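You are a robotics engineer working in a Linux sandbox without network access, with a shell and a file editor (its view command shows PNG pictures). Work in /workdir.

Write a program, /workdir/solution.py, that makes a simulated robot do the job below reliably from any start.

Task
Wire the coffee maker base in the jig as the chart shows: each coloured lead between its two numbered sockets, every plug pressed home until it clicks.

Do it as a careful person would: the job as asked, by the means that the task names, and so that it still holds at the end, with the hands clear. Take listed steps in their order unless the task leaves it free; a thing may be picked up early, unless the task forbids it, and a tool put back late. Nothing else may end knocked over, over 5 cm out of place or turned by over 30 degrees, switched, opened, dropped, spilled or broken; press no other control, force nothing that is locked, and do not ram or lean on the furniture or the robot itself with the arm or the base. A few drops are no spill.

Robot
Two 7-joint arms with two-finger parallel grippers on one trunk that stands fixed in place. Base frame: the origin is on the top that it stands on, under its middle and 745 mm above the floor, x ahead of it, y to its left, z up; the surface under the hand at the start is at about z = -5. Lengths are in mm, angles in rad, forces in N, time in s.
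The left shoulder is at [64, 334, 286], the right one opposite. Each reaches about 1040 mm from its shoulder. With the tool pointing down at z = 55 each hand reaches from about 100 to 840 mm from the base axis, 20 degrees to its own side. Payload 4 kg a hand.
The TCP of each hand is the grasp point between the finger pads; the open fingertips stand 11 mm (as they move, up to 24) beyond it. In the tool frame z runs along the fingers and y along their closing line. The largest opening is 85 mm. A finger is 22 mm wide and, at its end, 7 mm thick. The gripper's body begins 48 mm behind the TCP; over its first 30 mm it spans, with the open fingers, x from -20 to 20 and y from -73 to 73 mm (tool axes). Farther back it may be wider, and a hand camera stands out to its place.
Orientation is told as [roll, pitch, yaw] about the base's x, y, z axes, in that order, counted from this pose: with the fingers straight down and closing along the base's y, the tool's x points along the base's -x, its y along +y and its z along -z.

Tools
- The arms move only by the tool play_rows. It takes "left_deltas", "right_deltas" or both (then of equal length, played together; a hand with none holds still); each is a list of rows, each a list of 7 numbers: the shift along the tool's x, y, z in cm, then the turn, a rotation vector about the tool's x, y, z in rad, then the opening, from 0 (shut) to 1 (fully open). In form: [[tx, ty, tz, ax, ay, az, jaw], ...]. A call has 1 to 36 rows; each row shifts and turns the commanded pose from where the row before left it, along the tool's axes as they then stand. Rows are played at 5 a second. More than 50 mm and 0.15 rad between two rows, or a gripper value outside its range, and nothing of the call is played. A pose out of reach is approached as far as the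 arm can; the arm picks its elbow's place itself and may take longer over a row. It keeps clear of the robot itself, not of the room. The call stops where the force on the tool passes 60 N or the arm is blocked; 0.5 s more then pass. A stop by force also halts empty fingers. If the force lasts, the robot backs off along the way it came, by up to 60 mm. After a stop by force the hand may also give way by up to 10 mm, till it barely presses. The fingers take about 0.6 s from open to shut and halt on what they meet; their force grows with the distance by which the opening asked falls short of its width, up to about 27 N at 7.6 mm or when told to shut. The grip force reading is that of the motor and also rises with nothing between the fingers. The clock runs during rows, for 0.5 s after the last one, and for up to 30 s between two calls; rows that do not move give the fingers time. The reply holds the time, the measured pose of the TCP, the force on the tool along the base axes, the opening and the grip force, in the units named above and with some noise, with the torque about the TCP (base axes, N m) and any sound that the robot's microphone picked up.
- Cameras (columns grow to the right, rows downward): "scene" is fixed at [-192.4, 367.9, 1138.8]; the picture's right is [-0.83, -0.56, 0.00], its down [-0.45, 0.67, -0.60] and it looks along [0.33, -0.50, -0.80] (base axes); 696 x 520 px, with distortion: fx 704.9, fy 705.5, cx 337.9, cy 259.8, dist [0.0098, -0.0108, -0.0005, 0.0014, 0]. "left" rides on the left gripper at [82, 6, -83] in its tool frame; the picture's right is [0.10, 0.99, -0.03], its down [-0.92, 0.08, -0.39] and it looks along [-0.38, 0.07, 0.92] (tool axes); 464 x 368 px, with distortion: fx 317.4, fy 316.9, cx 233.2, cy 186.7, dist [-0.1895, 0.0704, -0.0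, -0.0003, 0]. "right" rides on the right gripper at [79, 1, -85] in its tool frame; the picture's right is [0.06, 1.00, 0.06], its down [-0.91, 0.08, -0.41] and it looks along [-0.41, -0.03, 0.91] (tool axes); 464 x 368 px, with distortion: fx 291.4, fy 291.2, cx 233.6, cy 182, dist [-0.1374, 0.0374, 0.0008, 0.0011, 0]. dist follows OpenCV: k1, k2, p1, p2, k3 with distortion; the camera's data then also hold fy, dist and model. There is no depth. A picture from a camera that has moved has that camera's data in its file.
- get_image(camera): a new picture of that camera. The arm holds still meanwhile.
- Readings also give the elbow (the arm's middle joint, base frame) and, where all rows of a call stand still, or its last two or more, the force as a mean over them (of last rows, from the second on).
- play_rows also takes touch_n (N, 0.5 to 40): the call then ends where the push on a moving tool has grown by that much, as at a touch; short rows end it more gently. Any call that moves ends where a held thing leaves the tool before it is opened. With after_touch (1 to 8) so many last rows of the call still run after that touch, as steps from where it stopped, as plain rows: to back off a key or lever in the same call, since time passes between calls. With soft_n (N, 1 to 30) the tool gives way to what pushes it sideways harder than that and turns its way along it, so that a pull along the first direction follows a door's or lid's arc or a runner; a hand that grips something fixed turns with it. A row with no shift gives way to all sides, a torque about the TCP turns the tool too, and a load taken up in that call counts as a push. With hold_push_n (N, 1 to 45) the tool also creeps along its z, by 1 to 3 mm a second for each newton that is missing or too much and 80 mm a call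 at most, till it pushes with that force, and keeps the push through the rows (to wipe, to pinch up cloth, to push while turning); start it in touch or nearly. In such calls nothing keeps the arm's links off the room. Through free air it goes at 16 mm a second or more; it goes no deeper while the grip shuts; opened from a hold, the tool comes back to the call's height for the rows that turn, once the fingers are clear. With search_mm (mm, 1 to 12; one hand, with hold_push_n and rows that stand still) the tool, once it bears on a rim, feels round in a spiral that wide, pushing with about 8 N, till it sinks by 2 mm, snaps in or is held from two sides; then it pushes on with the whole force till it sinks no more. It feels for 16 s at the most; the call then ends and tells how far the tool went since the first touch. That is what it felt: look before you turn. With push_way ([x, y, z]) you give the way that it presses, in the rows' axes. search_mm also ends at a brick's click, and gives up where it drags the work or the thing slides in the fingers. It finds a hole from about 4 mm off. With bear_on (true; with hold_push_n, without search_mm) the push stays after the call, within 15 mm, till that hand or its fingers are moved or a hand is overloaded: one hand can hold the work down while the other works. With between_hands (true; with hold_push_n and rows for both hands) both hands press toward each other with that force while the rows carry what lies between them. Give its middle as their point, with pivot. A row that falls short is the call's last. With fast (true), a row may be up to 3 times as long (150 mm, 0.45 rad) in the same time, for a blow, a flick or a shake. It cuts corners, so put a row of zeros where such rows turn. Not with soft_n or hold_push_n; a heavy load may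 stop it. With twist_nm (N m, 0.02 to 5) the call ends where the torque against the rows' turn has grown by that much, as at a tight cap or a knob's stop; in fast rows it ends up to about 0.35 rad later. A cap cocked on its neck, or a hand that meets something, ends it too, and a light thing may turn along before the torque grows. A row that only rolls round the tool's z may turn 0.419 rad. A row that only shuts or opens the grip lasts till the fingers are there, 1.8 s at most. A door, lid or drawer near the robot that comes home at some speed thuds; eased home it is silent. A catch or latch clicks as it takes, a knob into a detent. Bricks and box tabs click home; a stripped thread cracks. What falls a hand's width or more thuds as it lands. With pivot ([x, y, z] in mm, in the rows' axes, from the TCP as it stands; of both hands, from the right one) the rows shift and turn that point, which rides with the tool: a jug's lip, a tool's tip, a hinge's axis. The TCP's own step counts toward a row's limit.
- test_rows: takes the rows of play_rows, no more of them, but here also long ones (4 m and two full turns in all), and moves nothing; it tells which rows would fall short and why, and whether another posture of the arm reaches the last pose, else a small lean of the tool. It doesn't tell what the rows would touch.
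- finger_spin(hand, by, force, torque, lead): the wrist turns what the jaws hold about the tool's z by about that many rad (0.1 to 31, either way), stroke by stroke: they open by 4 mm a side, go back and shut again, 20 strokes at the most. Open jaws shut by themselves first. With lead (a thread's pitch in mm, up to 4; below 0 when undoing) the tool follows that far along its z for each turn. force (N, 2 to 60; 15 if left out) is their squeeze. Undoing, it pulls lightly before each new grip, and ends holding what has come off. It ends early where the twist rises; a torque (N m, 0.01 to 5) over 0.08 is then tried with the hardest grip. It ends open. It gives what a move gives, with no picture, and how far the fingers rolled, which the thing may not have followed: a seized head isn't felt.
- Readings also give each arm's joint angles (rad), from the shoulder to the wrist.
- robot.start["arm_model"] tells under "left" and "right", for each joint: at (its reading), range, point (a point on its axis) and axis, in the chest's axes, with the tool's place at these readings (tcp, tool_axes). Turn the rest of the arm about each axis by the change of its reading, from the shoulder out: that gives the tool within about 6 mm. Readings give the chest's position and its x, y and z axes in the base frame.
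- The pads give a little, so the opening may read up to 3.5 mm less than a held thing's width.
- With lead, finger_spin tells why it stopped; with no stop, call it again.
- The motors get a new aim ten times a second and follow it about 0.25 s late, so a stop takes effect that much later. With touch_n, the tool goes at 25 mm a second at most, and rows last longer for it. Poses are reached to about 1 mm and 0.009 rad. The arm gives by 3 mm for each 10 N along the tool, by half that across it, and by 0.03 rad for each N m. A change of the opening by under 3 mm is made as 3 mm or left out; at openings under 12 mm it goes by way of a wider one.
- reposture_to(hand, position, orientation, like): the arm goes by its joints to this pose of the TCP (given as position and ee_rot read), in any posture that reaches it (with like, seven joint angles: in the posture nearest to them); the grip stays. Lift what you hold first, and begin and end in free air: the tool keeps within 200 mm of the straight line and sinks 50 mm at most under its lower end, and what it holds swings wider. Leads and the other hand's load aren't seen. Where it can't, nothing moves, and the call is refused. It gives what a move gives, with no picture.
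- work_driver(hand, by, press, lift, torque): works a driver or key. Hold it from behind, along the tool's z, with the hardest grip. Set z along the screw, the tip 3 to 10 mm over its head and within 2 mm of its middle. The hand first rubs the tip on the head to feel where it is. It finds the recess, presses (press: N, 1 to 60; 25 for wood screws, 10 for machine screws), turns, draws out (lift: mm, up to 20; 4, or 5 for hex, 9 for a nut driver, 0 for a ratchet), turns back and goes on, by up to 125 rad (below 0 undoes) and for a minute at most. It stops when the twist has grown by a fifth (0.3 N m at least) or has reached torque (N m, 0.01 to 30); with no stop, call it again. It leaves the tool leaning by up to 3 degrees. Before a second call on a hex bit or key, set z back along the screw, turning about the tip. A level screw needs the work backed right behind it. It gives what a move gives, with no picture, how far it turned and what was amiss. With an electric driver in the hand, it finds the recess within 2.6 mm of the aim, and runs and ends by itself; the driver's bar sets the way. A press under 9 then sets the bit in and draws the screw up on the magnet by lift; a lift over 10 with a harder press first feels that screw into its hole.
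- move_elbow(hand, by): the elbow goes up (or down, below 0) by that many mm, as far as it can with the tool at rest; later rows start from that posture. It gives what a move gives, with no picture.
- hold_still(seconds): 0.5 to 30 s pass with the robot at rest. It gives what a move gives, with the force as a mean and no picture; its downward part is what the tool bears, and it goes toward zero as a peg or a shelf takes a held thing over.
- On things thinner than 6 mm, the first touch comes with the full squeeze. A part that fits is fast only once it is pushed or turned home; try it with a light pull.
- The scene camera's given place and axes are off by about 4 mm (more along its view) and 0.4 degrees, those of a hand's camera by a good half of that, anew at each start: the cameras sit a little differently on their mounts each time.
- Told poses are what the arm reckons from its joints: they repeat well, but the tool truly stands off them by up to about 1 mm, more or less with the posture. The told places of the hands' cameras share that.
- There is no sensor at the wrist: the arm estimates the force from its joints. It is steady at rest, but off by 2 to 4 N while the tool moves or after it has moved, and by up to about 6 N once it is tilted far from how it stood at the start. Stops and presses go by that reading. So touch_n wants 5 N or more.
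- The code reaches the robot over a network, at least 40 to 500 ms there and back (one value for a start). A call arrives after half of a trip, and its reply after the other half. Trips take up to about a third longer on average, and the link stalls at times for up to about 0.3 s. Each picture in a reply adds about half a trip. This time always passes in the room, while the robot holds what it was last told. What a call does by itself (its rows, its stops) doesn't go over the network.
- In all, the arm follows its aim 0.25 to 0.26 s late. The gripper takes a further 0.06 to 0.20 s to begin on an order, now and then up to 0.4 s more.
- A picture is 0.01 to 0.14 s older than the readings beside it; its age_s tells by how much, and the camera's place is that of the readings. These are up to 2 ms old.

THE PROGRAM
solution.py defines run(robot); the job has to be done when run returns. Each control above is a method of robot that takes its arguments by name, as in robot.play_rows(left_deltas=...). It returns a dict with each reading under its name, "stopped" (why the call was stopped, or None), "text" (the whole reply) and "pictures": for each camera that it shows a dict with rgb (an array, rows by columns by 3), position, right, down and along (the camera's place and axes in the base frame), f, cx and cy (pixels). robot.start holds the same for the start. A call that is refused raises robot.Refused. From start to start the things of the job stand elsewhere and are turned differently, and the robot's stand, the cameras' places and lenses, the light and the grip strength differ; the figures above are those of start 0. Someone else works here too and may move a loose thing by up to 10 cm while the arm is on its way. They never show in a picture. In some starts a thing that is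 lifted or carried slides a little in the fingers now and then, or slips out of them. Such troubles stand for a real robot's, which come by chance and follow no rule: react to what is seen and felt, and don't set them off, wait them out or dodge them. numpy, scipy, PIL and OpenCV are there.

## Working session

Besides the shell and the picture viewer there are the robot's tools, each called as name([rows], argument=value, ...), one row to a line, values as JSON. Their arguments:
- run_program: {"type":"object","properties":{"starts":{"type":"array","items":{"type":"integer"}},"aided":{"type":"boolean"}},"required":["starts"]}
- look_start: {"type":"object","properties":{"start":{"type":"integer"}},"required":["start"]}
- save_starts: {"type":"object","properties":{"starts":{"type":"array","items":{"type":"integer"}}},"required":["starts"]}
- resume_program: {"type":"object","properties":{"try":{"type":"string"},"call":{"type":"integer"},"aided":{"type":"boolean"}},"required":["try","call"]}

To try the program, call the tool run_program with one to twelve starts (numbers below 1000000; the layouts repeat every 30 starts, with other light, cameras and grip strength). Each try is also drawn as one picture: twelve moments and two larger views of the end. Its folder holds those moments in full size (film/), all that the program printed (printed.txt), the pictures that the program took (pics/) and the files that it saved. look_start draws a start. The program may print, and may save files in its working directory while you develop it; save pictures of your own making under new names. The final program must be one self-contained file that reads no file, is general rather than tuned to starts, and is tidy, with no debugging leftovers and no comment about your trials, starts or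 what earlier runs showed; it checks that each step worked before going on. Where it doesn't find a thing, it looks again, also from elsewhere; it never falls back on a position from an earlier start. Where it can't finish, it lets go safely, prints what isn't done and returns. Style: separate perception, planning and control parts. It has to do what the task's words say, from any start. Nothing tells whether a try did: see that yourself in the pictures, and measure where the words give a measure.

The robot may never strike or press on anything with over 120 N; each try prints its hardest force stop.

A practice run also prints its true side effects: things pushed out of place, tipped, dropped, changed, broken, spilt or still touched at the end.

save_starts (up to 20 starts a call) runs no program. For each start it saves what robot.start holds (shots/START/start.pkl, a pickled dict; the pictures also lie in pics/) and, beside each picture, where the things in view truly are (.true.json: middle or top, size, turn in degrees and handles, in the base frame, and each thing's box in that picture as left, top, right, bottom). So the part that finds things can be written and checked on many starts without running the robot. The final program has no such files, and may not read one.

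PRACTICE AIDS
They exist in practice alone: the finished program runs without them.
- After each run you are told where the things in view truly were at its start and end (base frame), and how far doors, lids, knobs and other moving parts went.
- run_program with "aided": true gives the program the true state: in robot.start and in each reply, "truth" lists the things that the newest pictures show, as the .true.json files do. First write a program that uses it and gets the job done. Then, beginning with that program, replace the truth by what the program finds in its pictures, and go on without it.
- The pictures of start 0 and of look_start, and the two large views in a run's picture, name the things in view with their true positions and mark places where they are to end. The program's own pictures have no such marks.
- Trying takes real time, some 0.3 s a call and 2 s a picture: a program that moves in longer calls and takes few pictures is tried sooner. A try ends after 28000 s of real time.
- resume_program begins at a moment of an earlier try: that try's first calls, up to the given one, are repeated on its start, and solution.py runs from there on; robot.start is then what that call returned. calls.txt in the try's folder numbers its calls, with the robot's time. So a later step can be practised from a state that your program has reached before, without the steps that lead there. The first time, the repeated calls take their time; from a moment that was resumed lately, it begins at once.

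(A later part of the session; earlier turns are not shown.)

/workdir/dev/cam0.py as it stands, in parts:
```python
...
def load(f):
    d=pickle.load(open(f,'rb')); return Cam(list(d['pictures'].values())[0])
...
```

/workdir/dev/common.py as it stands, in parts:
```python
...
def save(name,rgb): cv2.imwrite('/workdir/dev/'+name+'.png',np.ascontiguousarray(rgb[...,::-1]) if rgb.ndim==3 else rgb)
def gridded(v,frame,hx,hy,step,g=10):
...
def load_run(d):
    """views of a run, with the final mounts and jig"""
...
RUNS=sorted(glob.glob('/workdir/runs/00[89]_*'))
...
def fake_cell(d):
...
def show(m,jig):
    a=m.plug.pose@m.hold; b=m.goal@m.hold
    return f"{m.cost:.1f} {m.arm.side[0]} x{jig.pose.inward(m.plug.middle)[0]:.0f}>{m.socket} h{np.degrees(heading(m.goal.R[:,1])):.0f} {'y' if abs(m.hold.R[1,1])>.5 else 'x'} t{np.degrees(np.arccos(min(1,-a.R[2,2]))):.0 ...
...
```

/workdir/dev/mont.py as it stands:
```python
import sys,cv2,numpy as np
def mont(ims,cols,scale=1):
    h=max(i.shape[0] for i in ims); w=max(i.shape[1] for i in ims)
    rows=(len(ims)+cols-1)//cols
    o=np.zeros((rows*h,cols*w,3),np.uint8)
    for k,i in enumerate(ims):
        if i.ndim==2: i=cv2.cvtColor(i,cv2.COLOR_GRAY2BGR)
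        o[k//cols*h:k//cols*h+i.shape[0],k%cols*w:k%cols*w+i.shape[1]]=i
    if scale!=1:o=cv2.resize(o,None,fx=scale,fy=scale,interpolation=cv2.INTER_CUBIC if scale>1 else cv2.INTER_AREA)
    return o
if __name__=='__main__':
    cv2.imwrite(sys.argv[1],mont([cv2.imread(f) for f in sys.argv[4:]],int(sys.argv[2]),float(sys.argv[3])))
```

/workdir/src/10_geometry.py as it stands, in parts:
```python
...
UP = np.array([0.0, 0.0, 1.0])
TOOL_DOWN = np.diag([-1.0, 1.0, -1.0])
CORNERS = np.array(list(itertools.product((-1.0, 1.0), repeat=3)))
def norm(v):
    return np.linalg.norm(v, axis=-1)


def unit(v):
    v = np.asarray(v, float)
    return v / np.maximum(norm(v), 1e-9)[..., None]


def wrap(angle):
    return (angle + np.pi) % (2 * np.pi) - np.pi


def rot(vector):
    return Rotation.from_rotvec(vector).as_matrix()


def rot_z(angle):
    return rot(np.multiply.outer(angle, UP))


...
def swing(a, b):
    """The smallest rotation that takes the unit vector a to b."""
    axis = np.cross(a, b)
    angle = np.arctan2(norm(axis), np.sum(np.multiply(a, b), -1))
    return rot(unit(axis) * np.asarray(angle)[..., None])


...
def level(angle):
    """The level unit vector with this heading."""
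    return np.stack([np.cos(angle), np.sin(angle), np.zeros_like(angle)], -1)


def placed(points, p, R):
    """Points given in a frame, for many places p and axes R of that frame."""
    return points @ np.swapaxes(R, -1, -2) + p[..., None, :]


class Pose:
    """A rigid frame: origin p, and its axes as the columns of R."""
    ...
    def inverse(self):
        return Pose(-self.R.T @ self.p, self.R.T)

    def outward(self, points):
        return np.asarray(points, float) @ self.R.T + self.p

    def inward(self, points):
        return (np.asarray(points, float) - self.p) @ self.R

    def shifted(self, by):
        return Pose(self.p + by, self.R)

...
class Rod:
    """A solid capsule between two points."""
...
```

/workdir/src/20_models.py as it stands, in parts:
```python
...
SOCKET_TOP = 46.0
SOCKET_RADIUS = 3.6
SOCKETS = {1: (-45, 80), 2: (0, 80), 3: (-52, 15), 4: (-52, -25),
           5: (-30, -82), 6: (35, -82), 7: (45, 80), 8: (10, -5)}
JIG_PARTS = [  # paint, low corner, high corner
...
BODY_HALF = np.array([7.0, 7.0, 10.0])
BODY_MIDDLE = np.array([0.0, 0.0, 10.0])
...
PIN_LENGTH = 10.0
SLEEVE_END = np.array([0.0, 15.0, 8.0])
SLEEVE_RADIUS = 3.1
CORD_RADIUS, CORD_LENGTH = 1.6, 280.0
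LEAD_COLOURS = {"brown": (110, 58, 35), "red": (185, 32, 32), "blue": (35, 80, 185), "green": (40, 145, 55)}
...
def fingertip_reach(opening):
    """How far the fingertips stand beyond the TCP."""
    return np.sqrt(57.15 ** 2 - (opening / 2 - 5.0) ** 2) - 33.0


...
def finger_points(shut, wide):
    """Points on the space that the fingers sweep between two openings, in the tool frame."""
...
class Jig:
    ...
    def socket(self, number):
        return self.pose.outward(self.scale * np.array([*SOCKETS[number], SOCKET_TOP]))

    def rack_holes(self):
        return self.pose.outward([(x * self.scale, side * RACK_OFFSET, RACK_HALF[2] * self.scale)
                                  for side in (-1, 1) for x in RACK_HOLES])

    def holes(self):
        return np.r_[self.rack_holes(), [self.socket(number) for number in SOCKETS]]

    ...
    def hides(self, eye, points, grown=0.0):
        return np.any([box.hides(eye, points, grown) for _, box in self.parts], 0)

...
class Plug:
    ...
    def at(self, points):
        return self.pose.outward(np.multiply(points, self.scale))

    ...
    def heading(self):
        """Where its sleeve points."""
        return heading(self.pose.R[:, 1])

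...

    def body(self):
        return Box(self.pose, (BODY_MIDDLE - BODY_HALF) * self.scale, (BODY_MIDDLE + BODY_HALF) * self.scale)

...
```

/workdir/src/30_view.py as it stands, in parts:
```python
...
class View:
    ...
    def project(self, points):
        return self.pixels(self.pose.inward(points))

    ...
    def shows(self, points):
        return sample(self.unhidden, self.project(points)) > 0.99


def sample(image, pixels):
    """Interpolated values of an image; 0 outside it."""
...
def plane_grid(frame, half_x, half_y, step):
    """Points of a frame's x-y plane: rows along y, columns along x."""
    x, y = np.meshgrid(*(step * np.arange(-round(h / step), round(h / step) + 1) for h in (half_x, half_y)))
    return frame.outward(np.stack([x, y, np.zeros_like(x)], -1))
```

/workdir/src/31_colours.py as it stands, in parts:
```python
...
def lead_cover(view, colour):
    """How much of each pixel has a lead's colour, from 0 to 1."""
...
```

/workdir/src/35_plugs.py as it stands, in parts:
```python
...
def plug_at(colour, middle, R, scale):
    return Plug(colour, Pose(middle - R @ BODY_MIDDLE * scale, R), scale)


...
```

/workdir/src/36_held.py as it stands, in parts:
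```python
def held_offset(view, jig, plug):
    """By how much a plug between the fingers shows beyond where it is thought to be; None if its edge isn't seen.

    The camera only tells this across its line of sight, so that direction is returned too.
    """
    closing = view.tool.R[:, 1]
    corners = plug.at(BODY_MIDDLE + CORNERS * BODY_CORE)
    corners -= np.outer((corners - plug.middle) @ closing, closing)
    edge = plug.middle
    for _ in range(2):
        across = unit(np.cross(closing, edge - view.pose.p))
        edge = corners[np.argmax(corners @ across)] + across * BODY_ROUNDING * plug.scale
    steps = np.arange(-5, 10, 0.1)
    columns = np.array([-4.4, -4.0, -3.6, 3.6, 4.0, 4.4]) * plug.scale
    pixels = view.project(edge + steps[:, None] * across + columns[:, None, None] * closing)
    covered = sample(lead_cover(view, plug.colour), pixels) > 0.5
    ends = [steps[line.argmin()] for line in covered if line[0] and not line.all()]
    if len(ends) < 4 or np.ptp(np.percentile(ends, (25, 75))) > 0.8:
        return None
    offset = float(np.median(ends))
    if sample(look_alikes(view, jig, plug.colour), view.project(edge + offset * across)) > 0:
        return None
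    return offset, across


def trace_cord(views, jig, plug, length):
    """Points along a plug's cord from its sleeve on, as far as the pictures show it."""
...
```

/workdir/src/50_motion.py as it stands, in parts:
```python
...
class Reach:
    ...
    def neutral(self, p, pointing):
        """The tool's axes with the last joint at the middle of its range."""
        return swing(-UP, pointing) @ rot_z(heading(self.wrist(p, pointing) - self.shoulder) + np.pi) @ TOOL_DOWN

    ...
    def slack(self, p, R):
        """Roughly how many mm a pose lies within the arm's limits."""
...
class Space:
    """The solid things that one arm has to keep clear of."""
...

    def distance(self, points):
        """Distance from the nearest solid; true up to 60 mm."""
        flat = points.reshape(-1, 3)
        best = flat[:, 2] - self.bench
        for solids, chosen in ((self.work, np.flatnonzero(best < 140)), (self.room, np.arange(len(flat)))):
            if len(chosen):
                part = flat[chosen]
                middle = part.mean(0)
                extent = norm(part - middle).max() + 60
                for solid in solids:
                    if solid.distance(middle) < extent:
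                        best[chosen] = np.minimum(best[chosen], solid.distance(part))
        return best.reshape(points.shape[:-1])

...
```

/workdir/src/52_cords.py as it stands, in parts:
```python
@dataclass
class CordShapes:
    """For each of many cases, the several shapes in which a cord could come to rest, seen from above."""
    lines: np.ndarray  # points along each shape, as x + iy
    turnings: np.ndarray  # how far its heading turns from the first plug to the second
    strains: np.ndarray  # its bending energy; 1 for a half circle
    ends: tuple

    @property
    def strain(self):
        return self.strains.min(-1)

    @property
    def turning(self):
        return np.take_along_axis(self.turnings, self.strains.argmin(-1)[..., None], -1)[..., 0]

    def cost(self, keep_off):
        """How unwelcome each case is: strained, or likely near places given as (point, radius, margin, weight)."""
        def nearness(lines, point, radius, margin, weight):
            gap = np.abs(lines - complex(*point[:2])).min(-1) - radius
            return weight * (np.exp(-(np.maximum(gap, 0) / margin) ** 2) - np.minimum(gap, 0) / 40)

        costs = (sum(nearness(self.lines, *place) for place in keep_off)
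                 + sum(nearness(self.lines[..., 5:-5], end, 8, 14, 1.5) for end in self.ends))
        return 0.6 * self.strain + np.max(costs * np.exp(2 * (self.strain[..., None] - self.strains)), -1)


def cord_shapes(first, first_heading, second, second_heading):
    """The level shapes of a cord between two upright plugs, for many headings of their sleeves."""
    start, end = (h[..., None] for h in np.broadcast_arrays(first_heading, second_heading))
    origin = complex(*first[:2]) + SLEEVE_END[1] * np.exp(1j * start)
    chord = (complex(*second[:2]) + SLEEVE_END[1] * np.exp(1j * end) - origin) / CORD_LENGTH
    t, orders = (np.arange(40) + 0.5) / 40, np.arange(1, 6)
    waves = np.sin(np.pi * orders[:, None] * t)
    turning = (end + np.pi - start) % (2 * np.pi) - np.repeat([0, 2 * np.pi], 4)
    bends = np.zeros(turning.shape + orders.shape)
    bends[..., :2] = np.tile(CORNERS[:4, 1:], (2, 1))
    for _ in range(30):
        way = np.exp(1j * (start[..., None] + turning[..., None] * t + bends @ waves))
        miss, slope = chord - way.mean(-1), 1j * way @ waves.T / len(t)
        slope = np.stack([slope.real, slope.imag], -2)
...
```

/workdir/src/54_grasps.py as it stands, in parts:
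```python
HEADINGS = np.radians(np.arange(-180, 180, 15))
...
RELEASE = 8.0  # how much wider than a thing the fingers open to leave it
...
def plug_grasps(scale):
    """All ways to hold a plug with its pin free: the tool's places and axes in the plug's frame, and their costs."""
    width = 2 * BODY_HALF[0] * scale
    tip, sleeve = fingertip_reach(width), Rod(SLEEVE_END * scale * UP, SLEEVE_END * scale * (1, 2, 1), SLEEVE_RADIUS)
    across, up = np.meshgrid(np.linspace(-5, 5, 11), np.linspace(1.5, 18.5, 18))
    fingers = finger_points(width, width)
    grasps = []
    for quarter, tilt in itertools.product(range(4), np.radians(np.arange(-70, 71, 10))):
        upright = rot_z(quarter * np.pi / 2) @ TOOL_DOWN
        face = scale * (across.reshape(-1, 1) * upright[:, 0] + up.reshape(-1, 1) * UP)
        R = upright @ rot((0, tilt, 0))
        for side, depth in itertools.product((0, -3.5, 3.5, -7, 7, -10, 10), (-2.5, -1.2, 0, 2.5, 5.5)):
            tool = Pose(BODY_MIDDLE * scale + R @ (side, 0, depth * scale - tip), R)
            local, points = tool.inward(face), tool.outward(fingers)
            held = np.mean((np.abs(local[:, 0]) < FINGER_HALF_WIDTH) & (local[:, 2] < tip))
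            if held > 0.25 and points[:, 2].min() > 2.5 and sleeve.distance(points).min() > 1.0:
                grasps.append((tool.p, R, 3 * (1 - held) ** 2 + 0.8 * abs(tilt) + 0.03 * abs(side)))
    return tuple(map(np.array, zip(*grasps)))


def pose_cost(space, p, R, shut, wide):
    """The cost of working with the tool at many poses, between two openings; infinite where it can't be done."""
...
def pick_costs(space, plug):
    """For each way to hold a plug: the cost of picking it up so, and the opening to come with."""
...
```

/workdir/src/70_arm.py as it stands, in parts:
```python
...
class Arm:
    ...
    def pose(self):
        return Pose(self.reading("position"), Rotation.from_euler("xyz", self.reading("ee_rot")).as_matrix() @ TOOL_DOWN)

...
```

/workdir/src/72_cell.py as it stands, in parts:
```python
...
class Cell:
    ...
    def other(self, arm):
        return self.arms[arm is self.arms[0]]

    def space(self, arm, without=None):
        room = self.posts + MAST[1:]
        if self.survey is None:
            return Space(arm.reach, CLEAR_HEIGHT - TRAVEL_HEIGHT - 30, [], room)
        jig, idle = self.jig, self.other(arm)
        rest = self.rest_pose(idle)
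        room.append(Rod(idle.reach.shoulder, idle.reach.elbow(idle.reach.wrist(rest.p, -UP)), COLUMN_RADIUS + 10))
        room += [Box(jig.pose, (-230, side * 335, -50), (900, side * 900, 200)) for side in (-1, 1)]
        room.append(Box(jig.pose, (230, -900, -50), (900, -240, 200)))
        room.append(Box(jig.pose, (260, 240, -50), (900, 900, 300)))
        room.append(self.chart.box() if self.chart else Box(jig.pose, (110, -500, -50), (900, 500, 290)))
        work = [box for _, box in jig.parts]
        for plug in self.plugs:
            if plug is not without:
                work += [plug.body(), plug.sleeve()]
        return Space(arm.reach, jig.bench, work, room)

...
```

View /workdir/start0/pics/000_scene.png

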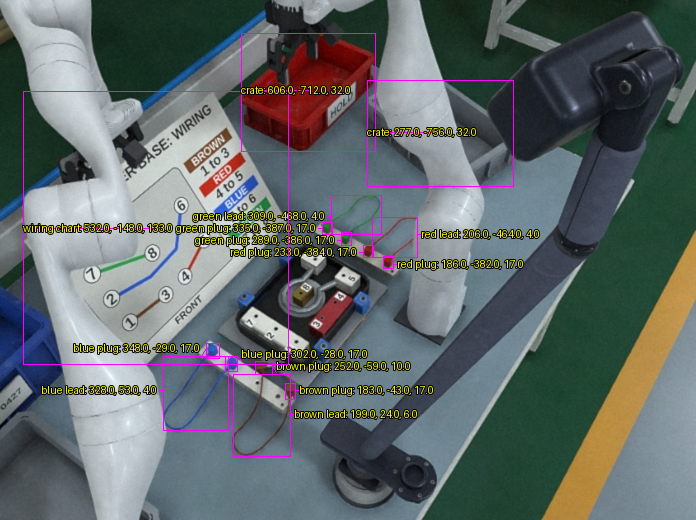

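```bash
cd /workdir; grep -l "search_mm\|hold_push" runs/*/solution.py; head -5 runs/010_start4/calls.txt; sed -n 96,112p runs/010_start4/calls.txt | cut -c1-200;  sed -n 96,104p runs/010_start4/calls.log | cut -c1-130
```

```text
runs/005_start0/solution.py
1 1.4 s play_rows
2 2.8 s play_rows
3 2.9 s test_rows
4 4.8 s play_rows
5 4.9 s test_rows
96 160.8 s play_rows
97 162.3 s play_rows
98 162.4 s get_image
99 164.5 s play_rows
100 165.2 s play_rows
101 166.0 s play_rows
102 166.8 s play_rows
103 167.7 s play_rows
104 170.0 s play_rows
105 173.2 s play_rows
106 174.1 s play_rows
107 175.3 s play_rows
108 176.0 s play_rows
109 178.8 s play_rows
110 182.7 s play_rows
111 183.5 s play_rows
112 184.7 s play_rows
#96 214s t=160.8 play_rows left 11  p[291.5, -190.2, 127.3] F[-0.1, 1.2, -0.3] w14.4 q[1.09, 0.78, -0.11, 1.29, 0.1, 1.08, 0.09] 
#97 218s t=162.3 play_rows left 5  p[292.1, -189.6, 98.4] F[0.3, -0.2, 1.2] w14.4 q[1.09, 0.81, -0.11, 1.32, 0.1, 1.01, 0.09] 
#98 218s t=162.3 get_image None 0 {'camera': 'left'} 
#99 223s t=164.5 play_rows left 5  p[291.9, -189.3, 85.4] F[1.2, 0.7, 0.8] w14.4 q[1.09, 0.83, -0.11, 1.34, 0.1, 0.98, 0.09] 
#100 224s t=165.2 play_rows left 1  p[291.9, -189.4, 85.6] F[1.3, 0.8, 0.7] w14.4 q[1.09, 0.83, -0.11, 1.34, 0.1, 0.98, 0.09] 
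#101 225s t=166.0 play_rows left 1  p[291.2, -190.4, 84.5] F[1.2, 0.9, 1.3] w14.4 q[1.09, 0.83, -0.11, 1.34, 0.1, 0.98, 0.09] 
#102 227s t=166.8 play_rows left 1  p[291.8, -189.1, 84.5] F[1.5, 0.4, 1.2] w14.4 q[1.09, 0.83, -0.11, 1.34, 0.1, 0.98, 0.09] 
#103 228s t=167.7 play_rows left 1  p[291.8, -190.0, 85.0] F[1.3, 0.4, 1.3] w14.4 q[1.09, 0.83, -0.11, 1.34, 0.1, 0.98, 0.09] 
#104 232s t=170.0 play_rows left 21 {'touch_n': 8.0} p[291.9, -190.3, 81.9] F[1.0, 0.0, 2.2] w14.4 q[1.09, 0.84, -0.11, 1.34, 0.1,
```

```bash
cd /workdir; grep -n "search_mm\|hold_push" runs/005_start0/solution.py | cut -c1-250; grep -n -i -B1 -A1 "felt\|spiral\|sank\|first touch" runs/005_start0/printed.txt | cut -c1-500 | head -30; grep -i "reach\|felt" runs/005_start0/printed.txt | sort | uniq -c | sort -rn | head -5 | cut -c1-300
```

```text
45:    b.play(H,[[0,0,0,0,0,0,0]]*5,hold_push_n=30,search_mm=4); print([t for t in b.last['truth'] if t['name']=='blue plug'][:1])
31-[{'name': 'blue plug', 'centre': [271.0, -122.0, 57.0], 'size': [14.0, 23.0, 31.0], 'yaw': 178.0, 'tilt': 0, 'foot_top_z': [42.0, 73.0]}]
32:play left 5 {'hold_push_n': 30, 'search_mm': 4} 18.5s 37.4 [266.8, -115.0, 77.2] [-0.087, 0.1, 1.587] F [0.4, -0.5, 2.1] w 14.4 27.5 stopped in row 5 (left hand): it sank and bears again, or is held from two sides; the commanded pose is now the measured one []
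33:    ['the left tool went since the first touch: [-4.6, 6.5, -6.5]', 'stopped in row 5 (left hand): it sank and bears again, or is held from two sides; the commanded pose is now the measured one']
34-[{'name': 'blue plug', 'centre': [269.0, -118.0, 51.0], 'size': [14.0, 23.0, 31.0], 'yaw': -179.0, 'tilt': 8, 'foot_top_z': [34.0, 68.0]}]
```

```bash
cd /workdir; cat > dev/t14.py <<'E'
exec(open('/workdir/dev/common.py').read())
ims=[]
for s in (3,13,14):
    V,jig=load_run(f'/workdir/runs/010_start{s}')
    for h in jig.rack_holes():
        c=[v for v in V if v.shows(h+np.array([[0,0,0],[8,8,0],[-8,-8,0]])).all() and not jig.hides(v.pose.p,h+UP) and max(sample(lead_cover(v,k),v.project(h+plane_grid(Pose(),6,6,2))).max() for k in LEAD_COLOURS)<.3]
        if not c: continue
        v=min(c,key=lambda v:norm(v.pose.p-h)/unit(v.pose.p-h)[2])
        ims.append(gridded(v,Pose(h,jig.pose.R),10,10,.125,5))
save('m1',mont(ims,8,1))
E
OMP_NUM_THREADS=1 python3 dev/t14.py
```

```text
(no output)
```

View /workdir/dev/m1.png

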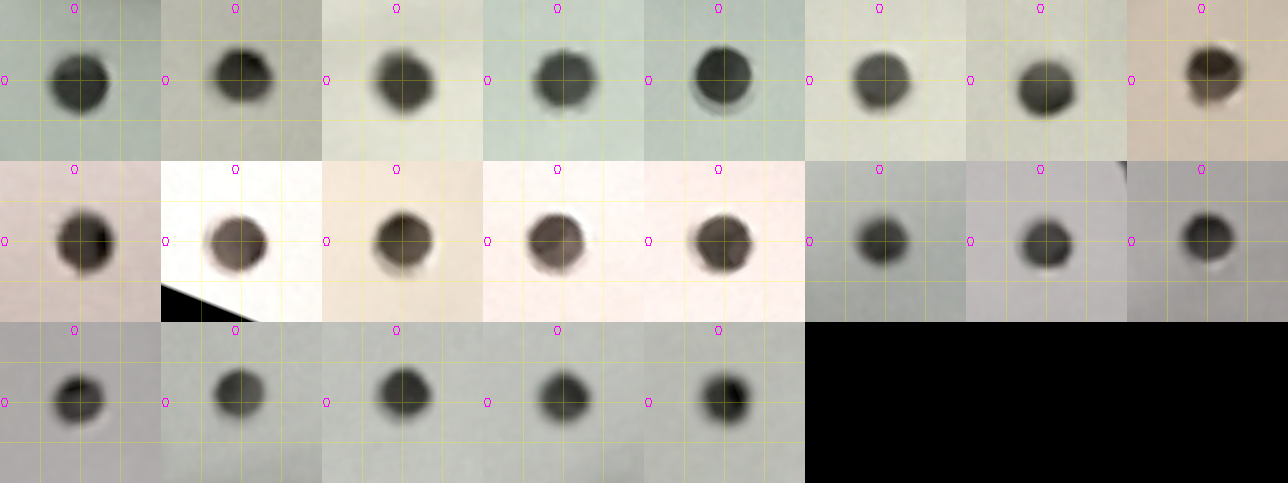

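```bash
cd /workdir; python3 - <<'E'
import re
def sub(f,a,b,n=1):
    s=open(f).read(); assert a in s,(f,a); open(f,'w').write(s.replace(a,b,n))
# models
sub('src/20_models.py','SOCKET_RADIUS = 3.6\n','SOCKET_RADIUS = 3.6\nCATCH, FUNNEL, FUNNEL_SLOPE = 1.0, 2.9, 0.65  # how far off a pin still goes into a hole, or into its bevelled mouth\n')
sub('src/20_models.py','''    def body(self):''','''    def stands_in(self, holes):
        return self.tilt < 0.2 and norm(holes - self.pose.p).min() < 5

    def body(self):''')
# cords
sub('src/52_cords.py','''    def cost(self, keep_off):''','''    def distance(self, points):
        """The level distance of points from the likeliest shape of a single case."""
        return np.abs(self.lines[self.strains.argmin()] - (points[..., :1] + 1j * points[..., 1:2])).min(-1)

    def cost(self, keep_off):''')
# grasps
s=open('src/54_grasps.py').read()
s=s[:s.index('@dataclass\nclass Move')]
s=s.replace("3 * (1 - held) ** 2 + 0.8 * abs(tilt) + 0.03 * abs(side)))","3 * (1 - held) ** 2 + 0.8 * abs(tilt) + 0.03 * abs(side) + 0.5 * (R[1, 0] > 0.3)))")
s+='''@dataclass
class Move:
    """One arm takes a plug to a socket, to a hole of a rack or, by its cord, to the open bench."""
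    cost: float
    arm: object
    plug: Plug
    hold: Pose  # of the tool, in the plug's frame
    opening: float
    goal: Pose  # of the plug
    turn: float  # about the vertical on the way; None if either way round will do
    socket: int = 0
    dangle: float = 0.0  # the length of cord between the fingers and the plug

    @property
    def grasp(self):
        return self.plug.pose @ self.hold


def plug_moves(arm, space, plug, picks, hole, socket, heading_costs, turns):
    """The best few moves of one arm that bring a plug into a hole, given a cost and a turn for each heading."""
    hold_p, hold_R, weakness = plug_grasps(plug.scale)
    pick_cost, openings = picks
    usable = np.argsort(pick_cost)[:np.isfinite(pick_cost).sum()]
    kinds = np.unique(hold_R[usable].reshape(-1, 9).round(3), axis=0, return_inverse=True)[1].ravel()
    usable = usable[[np.sum(kinds[:i] == kind) < 3 for i, kind in enumerate(kinds)]]
    if not len(usable):
        return []
    way, grasp = (index.ravel() for index in np.meshgrid(np.arange(len(HEADINGS)), usable))
    goal_R = rot_z(HEADINGS[way] - np.pi / 2)
    p, R = hole + np.einsum("nij,nj->ni", goal_R, hold_p[grasp]), goal_R @ hold_R[grasp]
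    cost = pick_cost[grasp] + heading_costs[way] + pose_cost(space, p, R, plug.width, plug.width + RELEASE)
    start_p, start_R = plug.pose.outward(hold_p[grasp]), plug.pose.R @ hold_R[grasp]
    wrong_way = np.abs(space.reach.turn(start_p, start_R, p, R) - turns[way]) > np.pi
    cost += 4 * wrong_way + (weakness[grasp] ** 2 if socket else 0)
    moves = []
    while len(moves) < 8 and np.isfinite(cost.min()):
        i = cost.argmin()
        moves.append(Move(cost[i], arm, plug, Pose(hold_p[grasp[i]], hold_R[grasp[i]]), openings[grasp[i]],
                          Pose(hole, goal_R[i]), None if wrong_way[i] else turns[way[i]], socket))
        cost[norm((R - R[i]).reshape(-1, 9)) < 0.3] = np.inf
    return moves


def later_work(cell, colour):
    """The places that a lead's cord should keep off."""
    taken = {plug.socket for plug in cell.plugs}.union(cell.chart.wiring[colour])
    return ([(cell.jig.socket(number), 0, 24, 6) for number in SOCKETS if number not in taken]
            + [(plug.middle, 8, 10, 1.5) if plug.socket else (plug.middle, 8, 22, 3)
               for plug in cell.plugs if plug.colour != colour]
            + [(post.a, post.radius, 15, 3) for post in cell.posts])


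def cord_costs(cell, plug, mate, place, headings):
    """For each heading of a plug at a new place: the cost of its cord's shape, and the turn that leads there."""
    end = cord_shapes(place, headings, mate.middle, mate.heading)
    turns = cord_between(plug, mate).turning - end.turning
    return end.cost(later_work(cell, plug.colour)) + 0.1 * turns ** 2, turns


def first_socket_costs(cell, plug, mate, hole, last):
    """The same for the first plug of a lead, given that its mate will follow to the socket at last."""
    turns = wrap(HEADINGS - plug.heading)
    between = cord_shapes(hole, HEADINGS[:, None], mate.middle, mate.heading + np.array([-1.0, 0.0, 1.0]))
    end = cord_shapes(hole, HEADINGS[:, None], last, HEADINGS)
    mate_turns = end.turning - cord_between(plug, mate).turning + turns[:, None]
    return ((end.cost(later_work(cell, plug.colour)) + 0.1 * mate_turns ** 2).min(1) + 0.3 * between.strain.min(1)
            + (norm(hole - mate.middle) / 190) ** 4 + 0.1 * turns ** 2), turns


def hole_moves(cell, record, plug=None):
    """The ways to bring a plug into a socket of its lead or, if it lies loose, into a rack; best first.

    With plug, it is taken to lie like that and not as its record says.
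    """
    jig, mate, plug = cell.jig, cell.mate(record), plug or record
    others = np.array([other.middle for other in cell.plugs if other is not record])
    targets = []
    for number, last in itertools.permutations(cell.chart.wiring[plug.colour]):
        hole = jig.socket(number)
        if not mate.socket:
            targets.append((hole, number, *first_socket_costs(cell, plug, mate, hole, jig.socket(last))))
        elif mate.socket == last:
            targets.append((hole, number, *cord_costs(cell, plug, mate, hole, HEADINGS)))
    if not plug.stands_in(jig.holes()):
        for hole in jig.rack_holes():
            if norm(others - hole).min() > 24 and norm(hole - mate.middle) < 0.75 * CORD_LENGTH:
                costs, turns = cord_costs(cell, plug, mate, hole, HEADINGS)
                targets.append((hole, 0, costs + 2.5, turns))
    moves = []
    for arm in cell.arms:
        space = cell.space(arm, record)
        picks = pick_costs(space, plug)
        for target in targets:
            moves += plug_moves(arm, space, plug, picks, *target)
    return sorted(moves, key=lambda move: move.cost)


'''
open('src/54_grasps.py','w').write(s)
s=open('src/52_cords.py').read()
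s+='''def cord_between(plug, mate):
    return cord_shapes(plug.middle, plug.heading, mate.middle, mate.heading)


'''
open('src/52_cords.py','w').write(s)
sub('src/72_cell.py','''    def space(self''','''    def lead(self, colour):
        return [plug for plug in self.plugs if plug.colour == colour]

    def mate(self, plug):
        return next(other for other in self.lead(plug.colour) if other is not plug)

    def space(self''')
E
cat > src/56_laying.py <<'E'
PINCH = 14.0  # the opening with which the fingers come onto a cord


def fallen(R):
    """The axes of a plug once it has fallen on its side or on its back."""
    R = swing(R[:, 2], level(heading(R[:, 2]))) @ R
    return swing(R[:, 1] if R[2, 1] > abs(R[2, 0]) else np.copysign(1, R[2, 0]) * R[:, 0], UP) @ R


def open_spots(cell, plug, mate):
    """Places on the bench, within a cord's reach, where a plug would lie clear of everything; and their costs."""
    space = cell.space(cell.arms[0], plug)
    spots = plane_grid(cell.jig.pose.shifted(plug.width / 2 * UP), 175, 300, 25).reshape(-1, 3)
    gaps = Space(space.reach, -np.inf, [], space.work + space.room).distance(spots)
    costs = 3 * np.exp(-gaps / 20) + norm(spots - plug.middle) / 200
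    for colour in LEAD_COLOURS.keys() - {plug.colour}:
        if len(cell.lead(colour)) == 2:
            costs += 5 * np.exp(-(cord_between(*cell.lead(colour)).distance(spots) / 40) ** 2)
    chosen = np.flatnonzero((gaps > 24) & (norm(spots - mate.middle) < 0.75 * CORD_LENGTH))
    chosen = chosen[np.argsort(costs[chosen])[:40]]
    return spots[chosen], costs[chosen]


def resting_places(cell, plug):
    """The best few ways to lay a plug down so that a hand can take it by its body: cost, place and turn."""
    mate, flat = cell.mate(plug), fallen(plug.pose.R)
    spots, spot_costs = open_spots(cell, plug, mate)
    if not len(spots):
        return []
    costs, turns = np.swapaxes([cord_costs(cell, plug, mate, spot, plug.heading + HEADINGS) for spot in spots], 0, 1)
    costs = (costs + spot_costs[:, None]).ravel()
    spots, turns = np.repeat(spots, len(HEADINGS), 0), turns.ravel()
    pointing = -unit(rot_z(turns) @ flat[:, 2] + UP)
    p = spots - 40 * pointing
    promise = costs + np.min([pose_cost(cell.space(arm, plug), p, arm.reach.neutral(p, pointing), PINCH, PINCH)
                              for arm in cell.arms], 0).clip(0, 6)
    places = []
    for _ in range(10):
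        i = promise.argmin()
        promise += 2 * (norm(spots - spots[i]) < 80) * (np.abs(turns - turns[i]) < 0.5)
        onward = hole_moves(cell, plug, plug_at(plug.colour, spots[i], rot_z(turns[i]) @ flat, plug.scale))
        places.append((costs[i] + (onward[0].cost if onward else 30), spots[i], turns[i]))
    return places


def cord_grasps(plug, cord):
    """Ways to pinch a cord, given as points from its plug on: the tool's places and axes, costs and lengths of cord."""
    line = np.r_[plug.at(SLEEVE_END + np.outer((-8, -4, 0, 4), (0, 1, 0))), cord[2:]]
    lengths = np.cumsum(np.r_[-8, norm(np.diff(line, axis=0))])
    leans = [np.eye(3)] + [rot(0.3 * level(way)) for way in np.arange(6) * np.pi / 3]
    grasps = []
    for i in range(3, max(4, len(line) - 2)):
        stretch = line[i - 3:i + 4]
        along = unit(stretch[-1] - stretch[0])
        crooked = np.ptp(stretch @ level(heading(along) + np.pi / 2))
        for flip, lean, (depth, risk) in itertools.product((0, np.pi), leans, ((7, 0), (4.5, 0.4), (2.5, 1.5))):
            R = lean @ rot_z(heading(along) + flip) @ TOOL_DOWN
            grasps.append((line[i] - R[:, 2] * (fingertip_reach(PINCH) - depth), R,
                           risk + lengths[i] / 25 + crooked / 4 + along[2] ** 2, lengths[i]))
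    return tuple(map(np.array, zip(*grasps)))


def cord_moves(cell, plug, cord):
    """The ways to take a plug by its cord and lay it on the open bench; best first."""
    p, R, cost, lengths = cord_grasps(plug, cord)
    lowest = plug.at(np.r_[BODY_MIDDLE + CORNERS * BODY_HALF, [-PIN_LENGTH * UP]])[:, 2].min()
    places, moves = resting_places(cell, plug), []
    for arm in cell.arms:
        space = cell.space(arm, plug)
        pick_cost = cost + pose_cost(Space(space.reach, space.bench, space.work + [plug.body()], space.room), p, R, 0, PINCH)
        for place_cost, spot, turn in places:
            middle = np.r_[spot[:2], plug.middle[2] - lowest + space.bench + 1]
            end_p, end_R = (p - plug.middle) @ rot_z(turn).T + middle, rot_z(turn) @ R
            lifts = np.maximum(0, space.bench + 4 - placed(finger_points(0, PINCH), end_p, end_R)[..., 2].min(-1))
            total = place_cost + pick_cost + pose_cost(space, end_p + lifts[:, None] * UP, end_R, 0, PINCH)
            total[np.abs(space.reach.turn(p, R, end_p, end_R) - turn) > np.pi] = np.inf
            for i in np.argsort(total)[:min(3, np.isfinite(total).sum())]:
                goal = plug_at(plug.colour, middle + lifts[i] * UP, rot_z(turn) @ plug.pose.R, plug.scale).pose
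                moves.append(Move(total[i], arm, plug, plug.pose.inverse() @ Pose(p[i], R[i]), PINCH, goal, turn,
                                  dangle=lengths[i]))
    return sorted(moves, key=lambda move: move.cost)


E
cat > src/58_pins.py <<'E'
class PinGuesses:
    """How far the tip of a held plug's pin may be from where it is thought to be.

    Many guesses, some with the plug slid and turned in the fingers, are weighed by what is seen and felt.
    """

    COUNT = 40000

    def __init__(self, closing):
        self.rng = rng = np.random.default_rng(0)
        sideways, shape = unit(np.cross(closing, UP)), (self.COUNT, 1)
        slid = rng.random(shape) < 0.4
        self.body = (rng.standard_t(4, (self.COUNT, 3)) * (0.45, 0.45, 0.35)
                     + slid * (rng.normal(0, 0.8, shape) * sideways - np.abs(rng.normal(0, 3, shape)) * UP))
        self.tip = self.body + rng.standard_t(3, shape) * np.where(slid, 1.3, 0.2) * sideways
        self.weights = np.ones(self.COUNT)

    def weigh(self, deviations):
        self.weights *= (1 + deviations ** 2 / 4) ** -2.5
        self.weights /= self.weights.sum()

    def see(self, offset, across):
        self.weigh((self.body @ across - offset) / 0.55)

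    def feel(self, reached):
        """The tip, as thought, was stopped at this place from the middle of the hole."""
        tip = reached + self.tip
        off = norm(tip[:, :2])
        self.weights[off < CATCH] *= 0.1
        self.weigh((tip[:, 2] + 0.5 + FUNNEL_SLOPE * np.clip(FUNNEL - off, 0, FUNNEL - CATCH)) / 0.3)
        self.tip += 0.08 * self.rng.standard_t(2, self.tip.shape).clip(-40, 40)

    def likeliest(self):
        edges = np.arange(-8.1, 8.2, 0.2)
        density = ndimage.gaussian_filter(np.histogram2d(*self.tip.T[:2], edges, weights=self.weights)[0], 3)
        spot = edges[list(np.unravel_index(density.argmax(), density.shape))] + 0.1
        return np.r_[spot, np.average(self.tip[:, 2], weights=self.weights * np.exp(-norm(self.tip[:, :2] - spot)))]


E
python3 - <<'E'
def sub(f,a,b,n=1):
    s=open(f).read(); assert a in s,(f,a); open(f,'w').write(s.replace(a,b,n))
sub('/workdir/src/36_held.py','    return offset, across\n','    return offset - EDGE_BLUR, across\n')
sub('/workdir/src/36_held.py','def held_offset(','EDGE_BLUR = 0.5  # how much larger than it is a plug shows from so near\n\n\ndef held_offset(')
sub('/workdir/src/50_motion.py','''((self.work, np.flatnonzero(best < 140)), (self.room, np.arange(len(flat))))''','''((self.work, np.flatnonzero(best < 140)), (self.room, np.arange(len(flat))))''')
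E
cat > dev/t15.py <<'E'
exec(open('/workdir/dev/common.py').read())
import os
for d in RUNS[int(sys.argv[1])::2]:
    cell=fake_cell(d); jig=cell.jig; n=int(d.split('start')[1])
    for p in [p for p in cell.plugs if not p.stands_in(jig.holes())]:
        t=time.time(); M=hole_moves(cell,p); print(n,p.colour,jig.pose.inward(p.middle).round(),'h%.0f'%np.degrees(p.heading),'direct:',M and show(M[0],jig),'%.1fs'%(time.time()-t))
        f=f'/tmp/cd{n}_{cell.plugs.index(p)}.pkl'
        if not os.path.exists(f):
            V,_=load_run(d); g=[v for v in V if isinstance(v.tag,dict) and norm(np.subtract(v.tag['centre'],p.middle))<12]
            pickle.dump(trace_cord(g,jig,p,72),open(f,'wb'))
        cord=pickle.load(open(f,'rb')); t=time.time(); M=cord_moves(cell,p,cord)
        if M:
            m=M[0]; q=plug_at(p.colour,np.r_[m.goal.outward(BODY_MIDDLE*p.scale)[:2],jig.bench+p.width/2],fallen(m.goal.R),p.scale); N=hole_moves(cell,p,q)
            print('    cord',len(cord),show(m,jig),'s%.0f'%m.dangle,jig.pose.inward(q.middle).round(),'then',N and show(N[0],jig),'%.1fs'%(time.time()-t))
        else: print('    NO CORD MOVE')
E
export OMP_NUM_THREADS=1; python3 dev/t15.py 0 > /tmp/a 2>&1 & python3 dev/t15.py 1 > /tmp/b 2>&1; wait; cat /tmp/a /tmp/b
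```

```text
2 red [ -25. -141.   17.] h7 direct: 6.5 l x-25>5 h-75 y t24/10 turn-82 4.4s
    NO CORD MOVE
30 brown [-88. 156.  26.] h122 direct: 2.3 l x-88>3 h150 x t4/0 turn28 6.3s
    cord 19 17.5 l x-88>0 h-133 x t0/0 turn105 s4 [-50. 225.   7.] then 9.4 l x-50>0 h15 x t40/50 turn-106 22.3s
30 brown [-14. 147.  16.] h133 direct: [] 2.3s
    cord 19 15.4 l x-14>0 h103 x t0/0 turn-30 s21 [-50. 225.   7.] then 10.8 l x-50>0 h165 y t40/50 turn62 20.2s
36 red [  -9. -145.   11.] h-123 direct: [] 2.6s
    cord 19 19.8 r x-9>0 h147 y t17/17 turn-90 s36 [ 125. -150.    7.] then 8.8 r x125>0 h-90 y t50/40 turn126 18.3s
38 red [ -80. -145.    8.] h22 direct: [] 2.3s
    NO CORD MOVE
40 red [ -18. -145.    8.] h-46 direct: [] 2.4s
    cord 19 36.9 l x-18>0 h29 x t17/17 turn75 s16 [-150.  -50.    7.] then [] 18.0s
42 brown [-17. 142.   9.] h95 direct: [] 2.6s
    cord 19 17.8 l x-17>0 h95 x t17/17 turn0.0 s24 [-50. 250.   7.] then 12.7 r x-50>1 h-150 y t40/50 turn115 17.7s
48 blue [ 71. 156.  26.] h42 direct: 4.2 l x71>0 h30 x t2/0 turn-12 4.5s
    cord 19 15.3 r x71>0 h-33 x t0/0 turn-75 s8 [ 75. 250.   7.] then 9.9 r x75>0 h-60 x t40/50 turn-5 19.8s
35 green [  74. -140.    9.] h-68 direct: [] 2.6s
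    cord 19 35.7 r x74>0 h-128 x t0/0 turn-60 s16 [ 150. -250.    7.] then [] 15.8s
37 green [  62. -148.    8.] h39 direct: [] 2.3s
    NO CORD MOVE
39 red [ -50. -116.   18.] h-118 direct: [] 2.4s
    cord 19 36.6 l x-50>0 h-178 x t0/0 turn-60 s8 [-125.  -25.    7.] then [] 17.6s
41 blue [ 32. 145.  19.] h-119 direct: 7.2 l x32>0 h135 y t5/30 turn-106 3.8s
    cord 19 15.3 l x32>0 h-179 y t0/0 turn-60 s48 [175. 125.   7.] then 8.7 r x175>0 h90 y t40/50 turn-82 20.5s
41 green [  22. -156.   27.] h-40 direct: 5.4 l x22>8 h30 x t3/0 turn70 4.5s
    cord 19 13.6 r x22>0 h-55 x t0/0 turn-15 s8 [175. -25.   7.] then 10.5 r x175>0 h-30 x t50/40 turn164 23.8s
47 blue [ 75. 143.   9.] h138 direct: [] 2.2s
    cord 19 16.3 r x75>0 h-72 x t0/0 turn-210 s20 [175. 250.   7.] then 9.5 l x175>0 h105 y t60/30 turn-183 18.1s
49 red [ -25. -150.    9.] h87 direct: [] 2.8s
    cord 19 18.2 l x-25>0 h177 x t0/0 turn90 s40 [-150.  -25.    7.] then 11.3 r x-150>4 h-150 y t40/50 turn33 18.6s
```

```bash
cd /workdir; cat > dev/t16.py <<'E'
exec(open('/workdir/dev/common.py').read())
for n in map(int,sys.argv[1:]):
    d=[d for d in RUNS if d.endswith(f'start{n}')][0]
    cell=fake_cell(d); jig=cell.jig
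    for p in [p for p in cell.plugs if not p.stands_in(jig.holes())]:
        cord=pickle.load(open(f'/tmp/cd{n}_{cell.plugs.index(p)}.pkl','rb'))
        P,R,c,L=cord_grasps(p,cord)
        print(n,'jig',jig.state[[0,1,3]],'plug',p.middle.round(),'z',p.pose.R[:,2],'y',p.pose.R[:,1],'mate',cell.mate(p).middle.round(),'%.0f'%np.degrees(cell.mate(p).heading))
        for arm in cell.arms:
            sp=cell.space(arm,p); print('  ',arm.side,(arm.reach.slack(P,R)>0).sum(),np.isfinite(pose_cost(sp,P,R,0,PINCH)).sum(),len(P),end='')
        print(' spots',len(open_spots(cell,p,cell.mate(p))[0]))
        print('   ',[(round(c),*s[:2].round().astype(int).tolist(),round(np.degrees(t))) for c,s,t in resting_places(cell,p)])
r=cell.arms[0].reach; print(r.near,r.far,r.hand,r.max_bend,r.shoulder)
E
export OMP_NUM_THREADS=1; python3 dev/t16.py 38 37 35 > /tmp/a 2>&1 & python3 dev/t16.py 40 39 2 > /tmp/b 2>&1; wait; cat /tmp/a /tmp/b
```

```text
38 jig [ 261.56 -264.99   -0.03] plug [ 177. -408.    3.] z [ 0.37 -0.93  0.03] y [0.93 0.37 0.06] mate [ 231. -439.   20.] -92
   left 213 0 672   right 190 0 672 spots 40
    [(33, 407, -419, -150), (34, 406, -444, -195), (35, 104, -536, -225), (33, 407, -419, -150), (16, 79, -535, -270), (18, 81, -460, -300), (34, 406, -444, -195), (35, 104, -536, -225), (18, 178, -563, -255), (37, 107, -411, 30)]
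37 jig [ 316.93 -179.4     0.11] plug [ 395. -319.    1.] z [ 0.62 -0.78  0.07] y [0.78 0.63 0.05] mate [ 363. -350.   17.] -83
   left 201 0 672   right 633 0 672 spots 40
    [(32, 517, -383, -150), (33, 497, -435, -180), (32, 514, -358, -105), (33, 420, -419, -150), (33, 458, -314, -135), (34, 448, -441, -210), (34, 398, -447, -180), (32, 517, -383, -150), (33, 497, -435, -180), (32, 514, -358, -105)]
35 jig [ 268.27 -167.31    0.01] plug [ 343. -306.    7.] z [-0.92 -0.39 -0.05] y [ 0.37 -0.89  0.27] mate [ 296. -342.   23.] -90
   left 135 29 672   right 504 172 672 spots 40
    [(32, 421, -416, -60), (32, 445, -391, -30), (32, 421, -466, -90), (33, 346, -417, -90), (34, 346, -467, -120), (32, 421, -416, -60), (32, 445, -391, -30), (32, 421, -466, -90), (33, 346, -417, -90), (34, 346, -467, -120)]
243.24117702669275 729.5898699312088 309.50008077544663 2.04204 [ 59.97 330.12 285.6 ]
40 jig [ 330.24 -139.83    0.04] plug [ 318. -286.    6.] z [-0.72 -0.7  -0.03] y [ 0.67 -0.7   0.23] mate [ 270. -317.   23.] -88
   left 389 151 672   right 480 197 672 spots 40
    [(34, 161, -296, 105), (35, 289, -391, -90), (35, 188, -370, 135), (34, 182, -195, 75), (16, 190, -420, -195), (34, 161, -296, 105), (36, 159, -246, -255), (36, 190, -420, -165), (35, 289, -391, -90), (35, 188, -370, 135)]
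39 jig [ 266.44 -188.32   -0.07] plug [ 208. -301.   11.] z [-0.89  0.46 -0.01] y [-0.46 -0.89  0.03] mate [ 229. -361.   18.] -88
   left 430 122 672   right 0 0 672 spots 40
    [(33, 172, -457, -60), (33, 174, -432, -90), (15, 427, -400, 300), (35, 149, -431, -135), (35, 427, -400, 330), (16, 400, -423, 270), (33, 172, -457, -60), (36, 431, -350, 360), (35, 140, -205, -60), (33, 174, -432, -90)]
2 jig [ 319.03 -195.18    0.08] plug [ 304. -338.   14.] z [-0.01  0.56  0.83] y [ 0.99  0.12 -0.06] mate [ 258. -375.   23.] -86
   left 227 0 672   right 456 0 672 spots 40
    [(15, 288, -448, -75), (14, 150, -283, 0), (16, 290, -473, -45), (15, 214, -454, 15), (14, 290, -473, -15), (15, 288, -448, -75), (14, 150, -283, 0), (16, 290, -473, -45), (18, 206, -354, 15), (15, 214, -454, 15)]
243.25535685842914 729.6101515068145 309.50058158274527 2.04204 [ 59.67 330.12 285.7 ]
```

```bash
cd /workdir; cat > dev/t17.py <<'E'
exec(open('/workdir/dev/common.py').read())
for n in map(int,sys.argv[1:]):
    d=[d for d in RUNS if d.endswith(f'start{n}')][0]
    cell=fake_cell(d); jig=cell.jig
    p=[p for p in cell.plugs if not p.stands_in(jig.holes())][0]
    hp,hR,w=plug_grasps(p.scale); flat=fallen(p.pose.R)
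    q=plug_at('red',np.array([0,0,p.width/2]),flat,p.scale)
    P,R=q.pose.outward(hp),flat@hR
    low=placed(finger_points(p.width,p.width+9),P,R)[...,2].min(-1)
    ok=(low>.8)&(R[:,2,2]<-.3)
    print(n,'scale',round(p.scale,3),[(round(np.degrees(np.arccos(-R[i,2,2]))),round(low[i],1),round(w[i],1),'cam up' if R[i,2,0]>0 else 'dn') for i in np.flatnonzero(ok)])
    print('  near',[(round(np.degrees(np.arccos(-R[i,2,2]))),round(float(low[i]),1),round(float(w[i]),1)) for i in np.flatnonzero((low>-1)&(low<.8)&(R[:,2,2]<-.3)&(R[:,2,0]>0))])
print([ (t['name'],t['size'],t['foot_top_z']) for t in json.load(open(glob.glob('/workdir/shots/5/pics/*scene.true.json')[0])) if 'crate' in t['name'] or 'bin' in t['name']])
E
export OMP_NUM_THREADS=1; python3 dev/t17.py 35 37 40 36 2>&1 | sed 's/np.float64//g'
```

```text
35 scale 0.966 [(60, (1.5), (1.9), 'cam up'), (70, (3.8), (2.1), 'cam up'), (70, (3.8), (2.1), 'dn'), (60, (1.5), (1.9), 'dn')]
  near [(70, 0.5, 1.6)]
37 scale 0.954 [(60, (1.4), (1.9), 'cam up'), (70, (3.7), (2.1), 'cam up'), (70, (3.7), (2.1), 'dn'), (60, (1.4), (1.9), 'dn')]
  near [(70, 0.4, 1.6)]
40 scale 0.939 [(60, (1.3), (1.9), 'cam up'), (70, (3.6), (2.1), 'cam up'), (70, (3.6), (2.1), 'dn'), (60, (1.3), (1.9), 'dn')]
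  near [(70, 0.3, 1.6)]
36 scale 1.016 [(40, (2.0), (2.2), 'cam up'), (50, (3.0), (2.2), 'cam up'), (60, (1.9), (1.9), 'cam up'), (70, (0.9), (1.7), 'cam up'), (70, (4.2), (2.1), 'cam up'), (70, (0.9), (1.7), 'dn'), (70, (4.2), (2.1), 'dn'), (60, (1.9), (1.9), 'dn'), (50, (3.0), (2.2), 'dn'), (40, (2.0), (2.2), 'dn')]
  near [(50, 0.3, 2.0)]
Traceback (most recent call last):
  File "/workdir/dev/t17.py", line 13, in <module>
    print([ (t['name'],t['size'],t['foot_top_z']) for t in json.load(open(glob.glob('/workdir/shots/5/pics/*scene.true.json')[0])) if 'crate' in t['name'] or 'bin' in t['name']])
                                                                                                                                                 ~^^^^^^^^
TypeError: string indices must be integers, not 'str'
```

```bash
cd /workdir; python3 - <<'E'
def sub(f,a,b,n=1):
    s=open(f).read(); assert a in s,(f,a); open(f,'w').write(s.replace(a,b,n))
sub('src/54_grasps.py','''        for side, depth in itertools.product((0, -3.5, 3.5, -7, 7, -10, 10), (-2.5, -1.2, 0, 2.5, 5.5)):''',
'''        short_of_sleeve = (BODY_MIDDLE - SLEEVE_END)[2] * np.cos(tilt) - SLEEVE_RADIUS - 1.1
        for side, depth in itertools.product((0, -1.7, 1.7, -3.5, 3.5, -7, 7, -10, 10), (short_of_sleeve, 0, 2.5, 5.5)):''')
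sub('src/54_grasps.py','held > 0.25 and points[:, 2].min() > 2.5 and sleeve.distance(points).min() > 1.0','held > 0.17 and points[:, 2].min() > 2.5 and sleeve.distance(points).min() > 0.9')
sub('src/54_grasps.py','''    tip, sleeve = fingertip_reach(width), Rod(SLEEVE_END * scale * UP, SLEEVE_END * scale * (1, 2, 1), SLEEVE_RADIUS)
''','''    tip = fingertip_reach(width)
    sleeve = Rod(SLEEVE_END * scale * UP, SLEEVE_END * scale * (1, 2, 1), SLEEVE_RADIUS * scale)
''')
sub('src/54_grasps.py','''                grasps.append((tool.p, R, 3 * (1 - held) ** 2 + 0.8 * abs(tilt) + 0.03 * abs(side) + 0.5 * (R[1, 0] > 0.3)))''',
'''                hides_pin = R[1, 0] > 0.3
                grasps.append((tool.p, R, 3 * (1 - held) ** 2 + 0.8 * abs(tilt) + 0.03 * abs(side) + 0.5 * hides_pin))''')
import json,glob
for n in (5,7,10,22):
    J=json.load(open(glob.glob(f'/workdir/shots/{n}/pics/*scene.true.json')[0])); T=[v for v in J.values() if isinstance(v,list)][0]
    print([(t['name'],t['centre'],t['size']) for t in T if 'crate' in t['name'] or 'bin' in t['name']])
E
cat > dev/t18.py <<'E'
exec(open('/workdir/dev/common.py').read())
save('m1',mont([cv2.imread(glob.glob(f'/workdir/shots/{n}/pics/*scene.png')[0])[...,::-1] for n in (5,7,8,10)],2,.85))
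E
python3 dev/t18.py
```

```text
[('crate', [322.0, -699.0, 31.0], [318.0, 208.0, 67.0]), ('crate', [643.0, -627.0, 31.0], [318.0, 208.0, 67.0])]
[('crate', [450.0, -660.0, 30.0], [290.0, 197.0, 76.0]), ('crate', [727.0, -570.0, 30.0], [290.0, 197.0, 76.0])]
[('crate', [393.0, -637.0, 35.0], [294.0, 210.0, 75.0])]
[('crate', [647.0, 131.0, 95.0], [289.0, 208.0, 117.0]), ('crate', [549.0, -763.0, 91.0], [297.0, 200.0, 65.0])]
```

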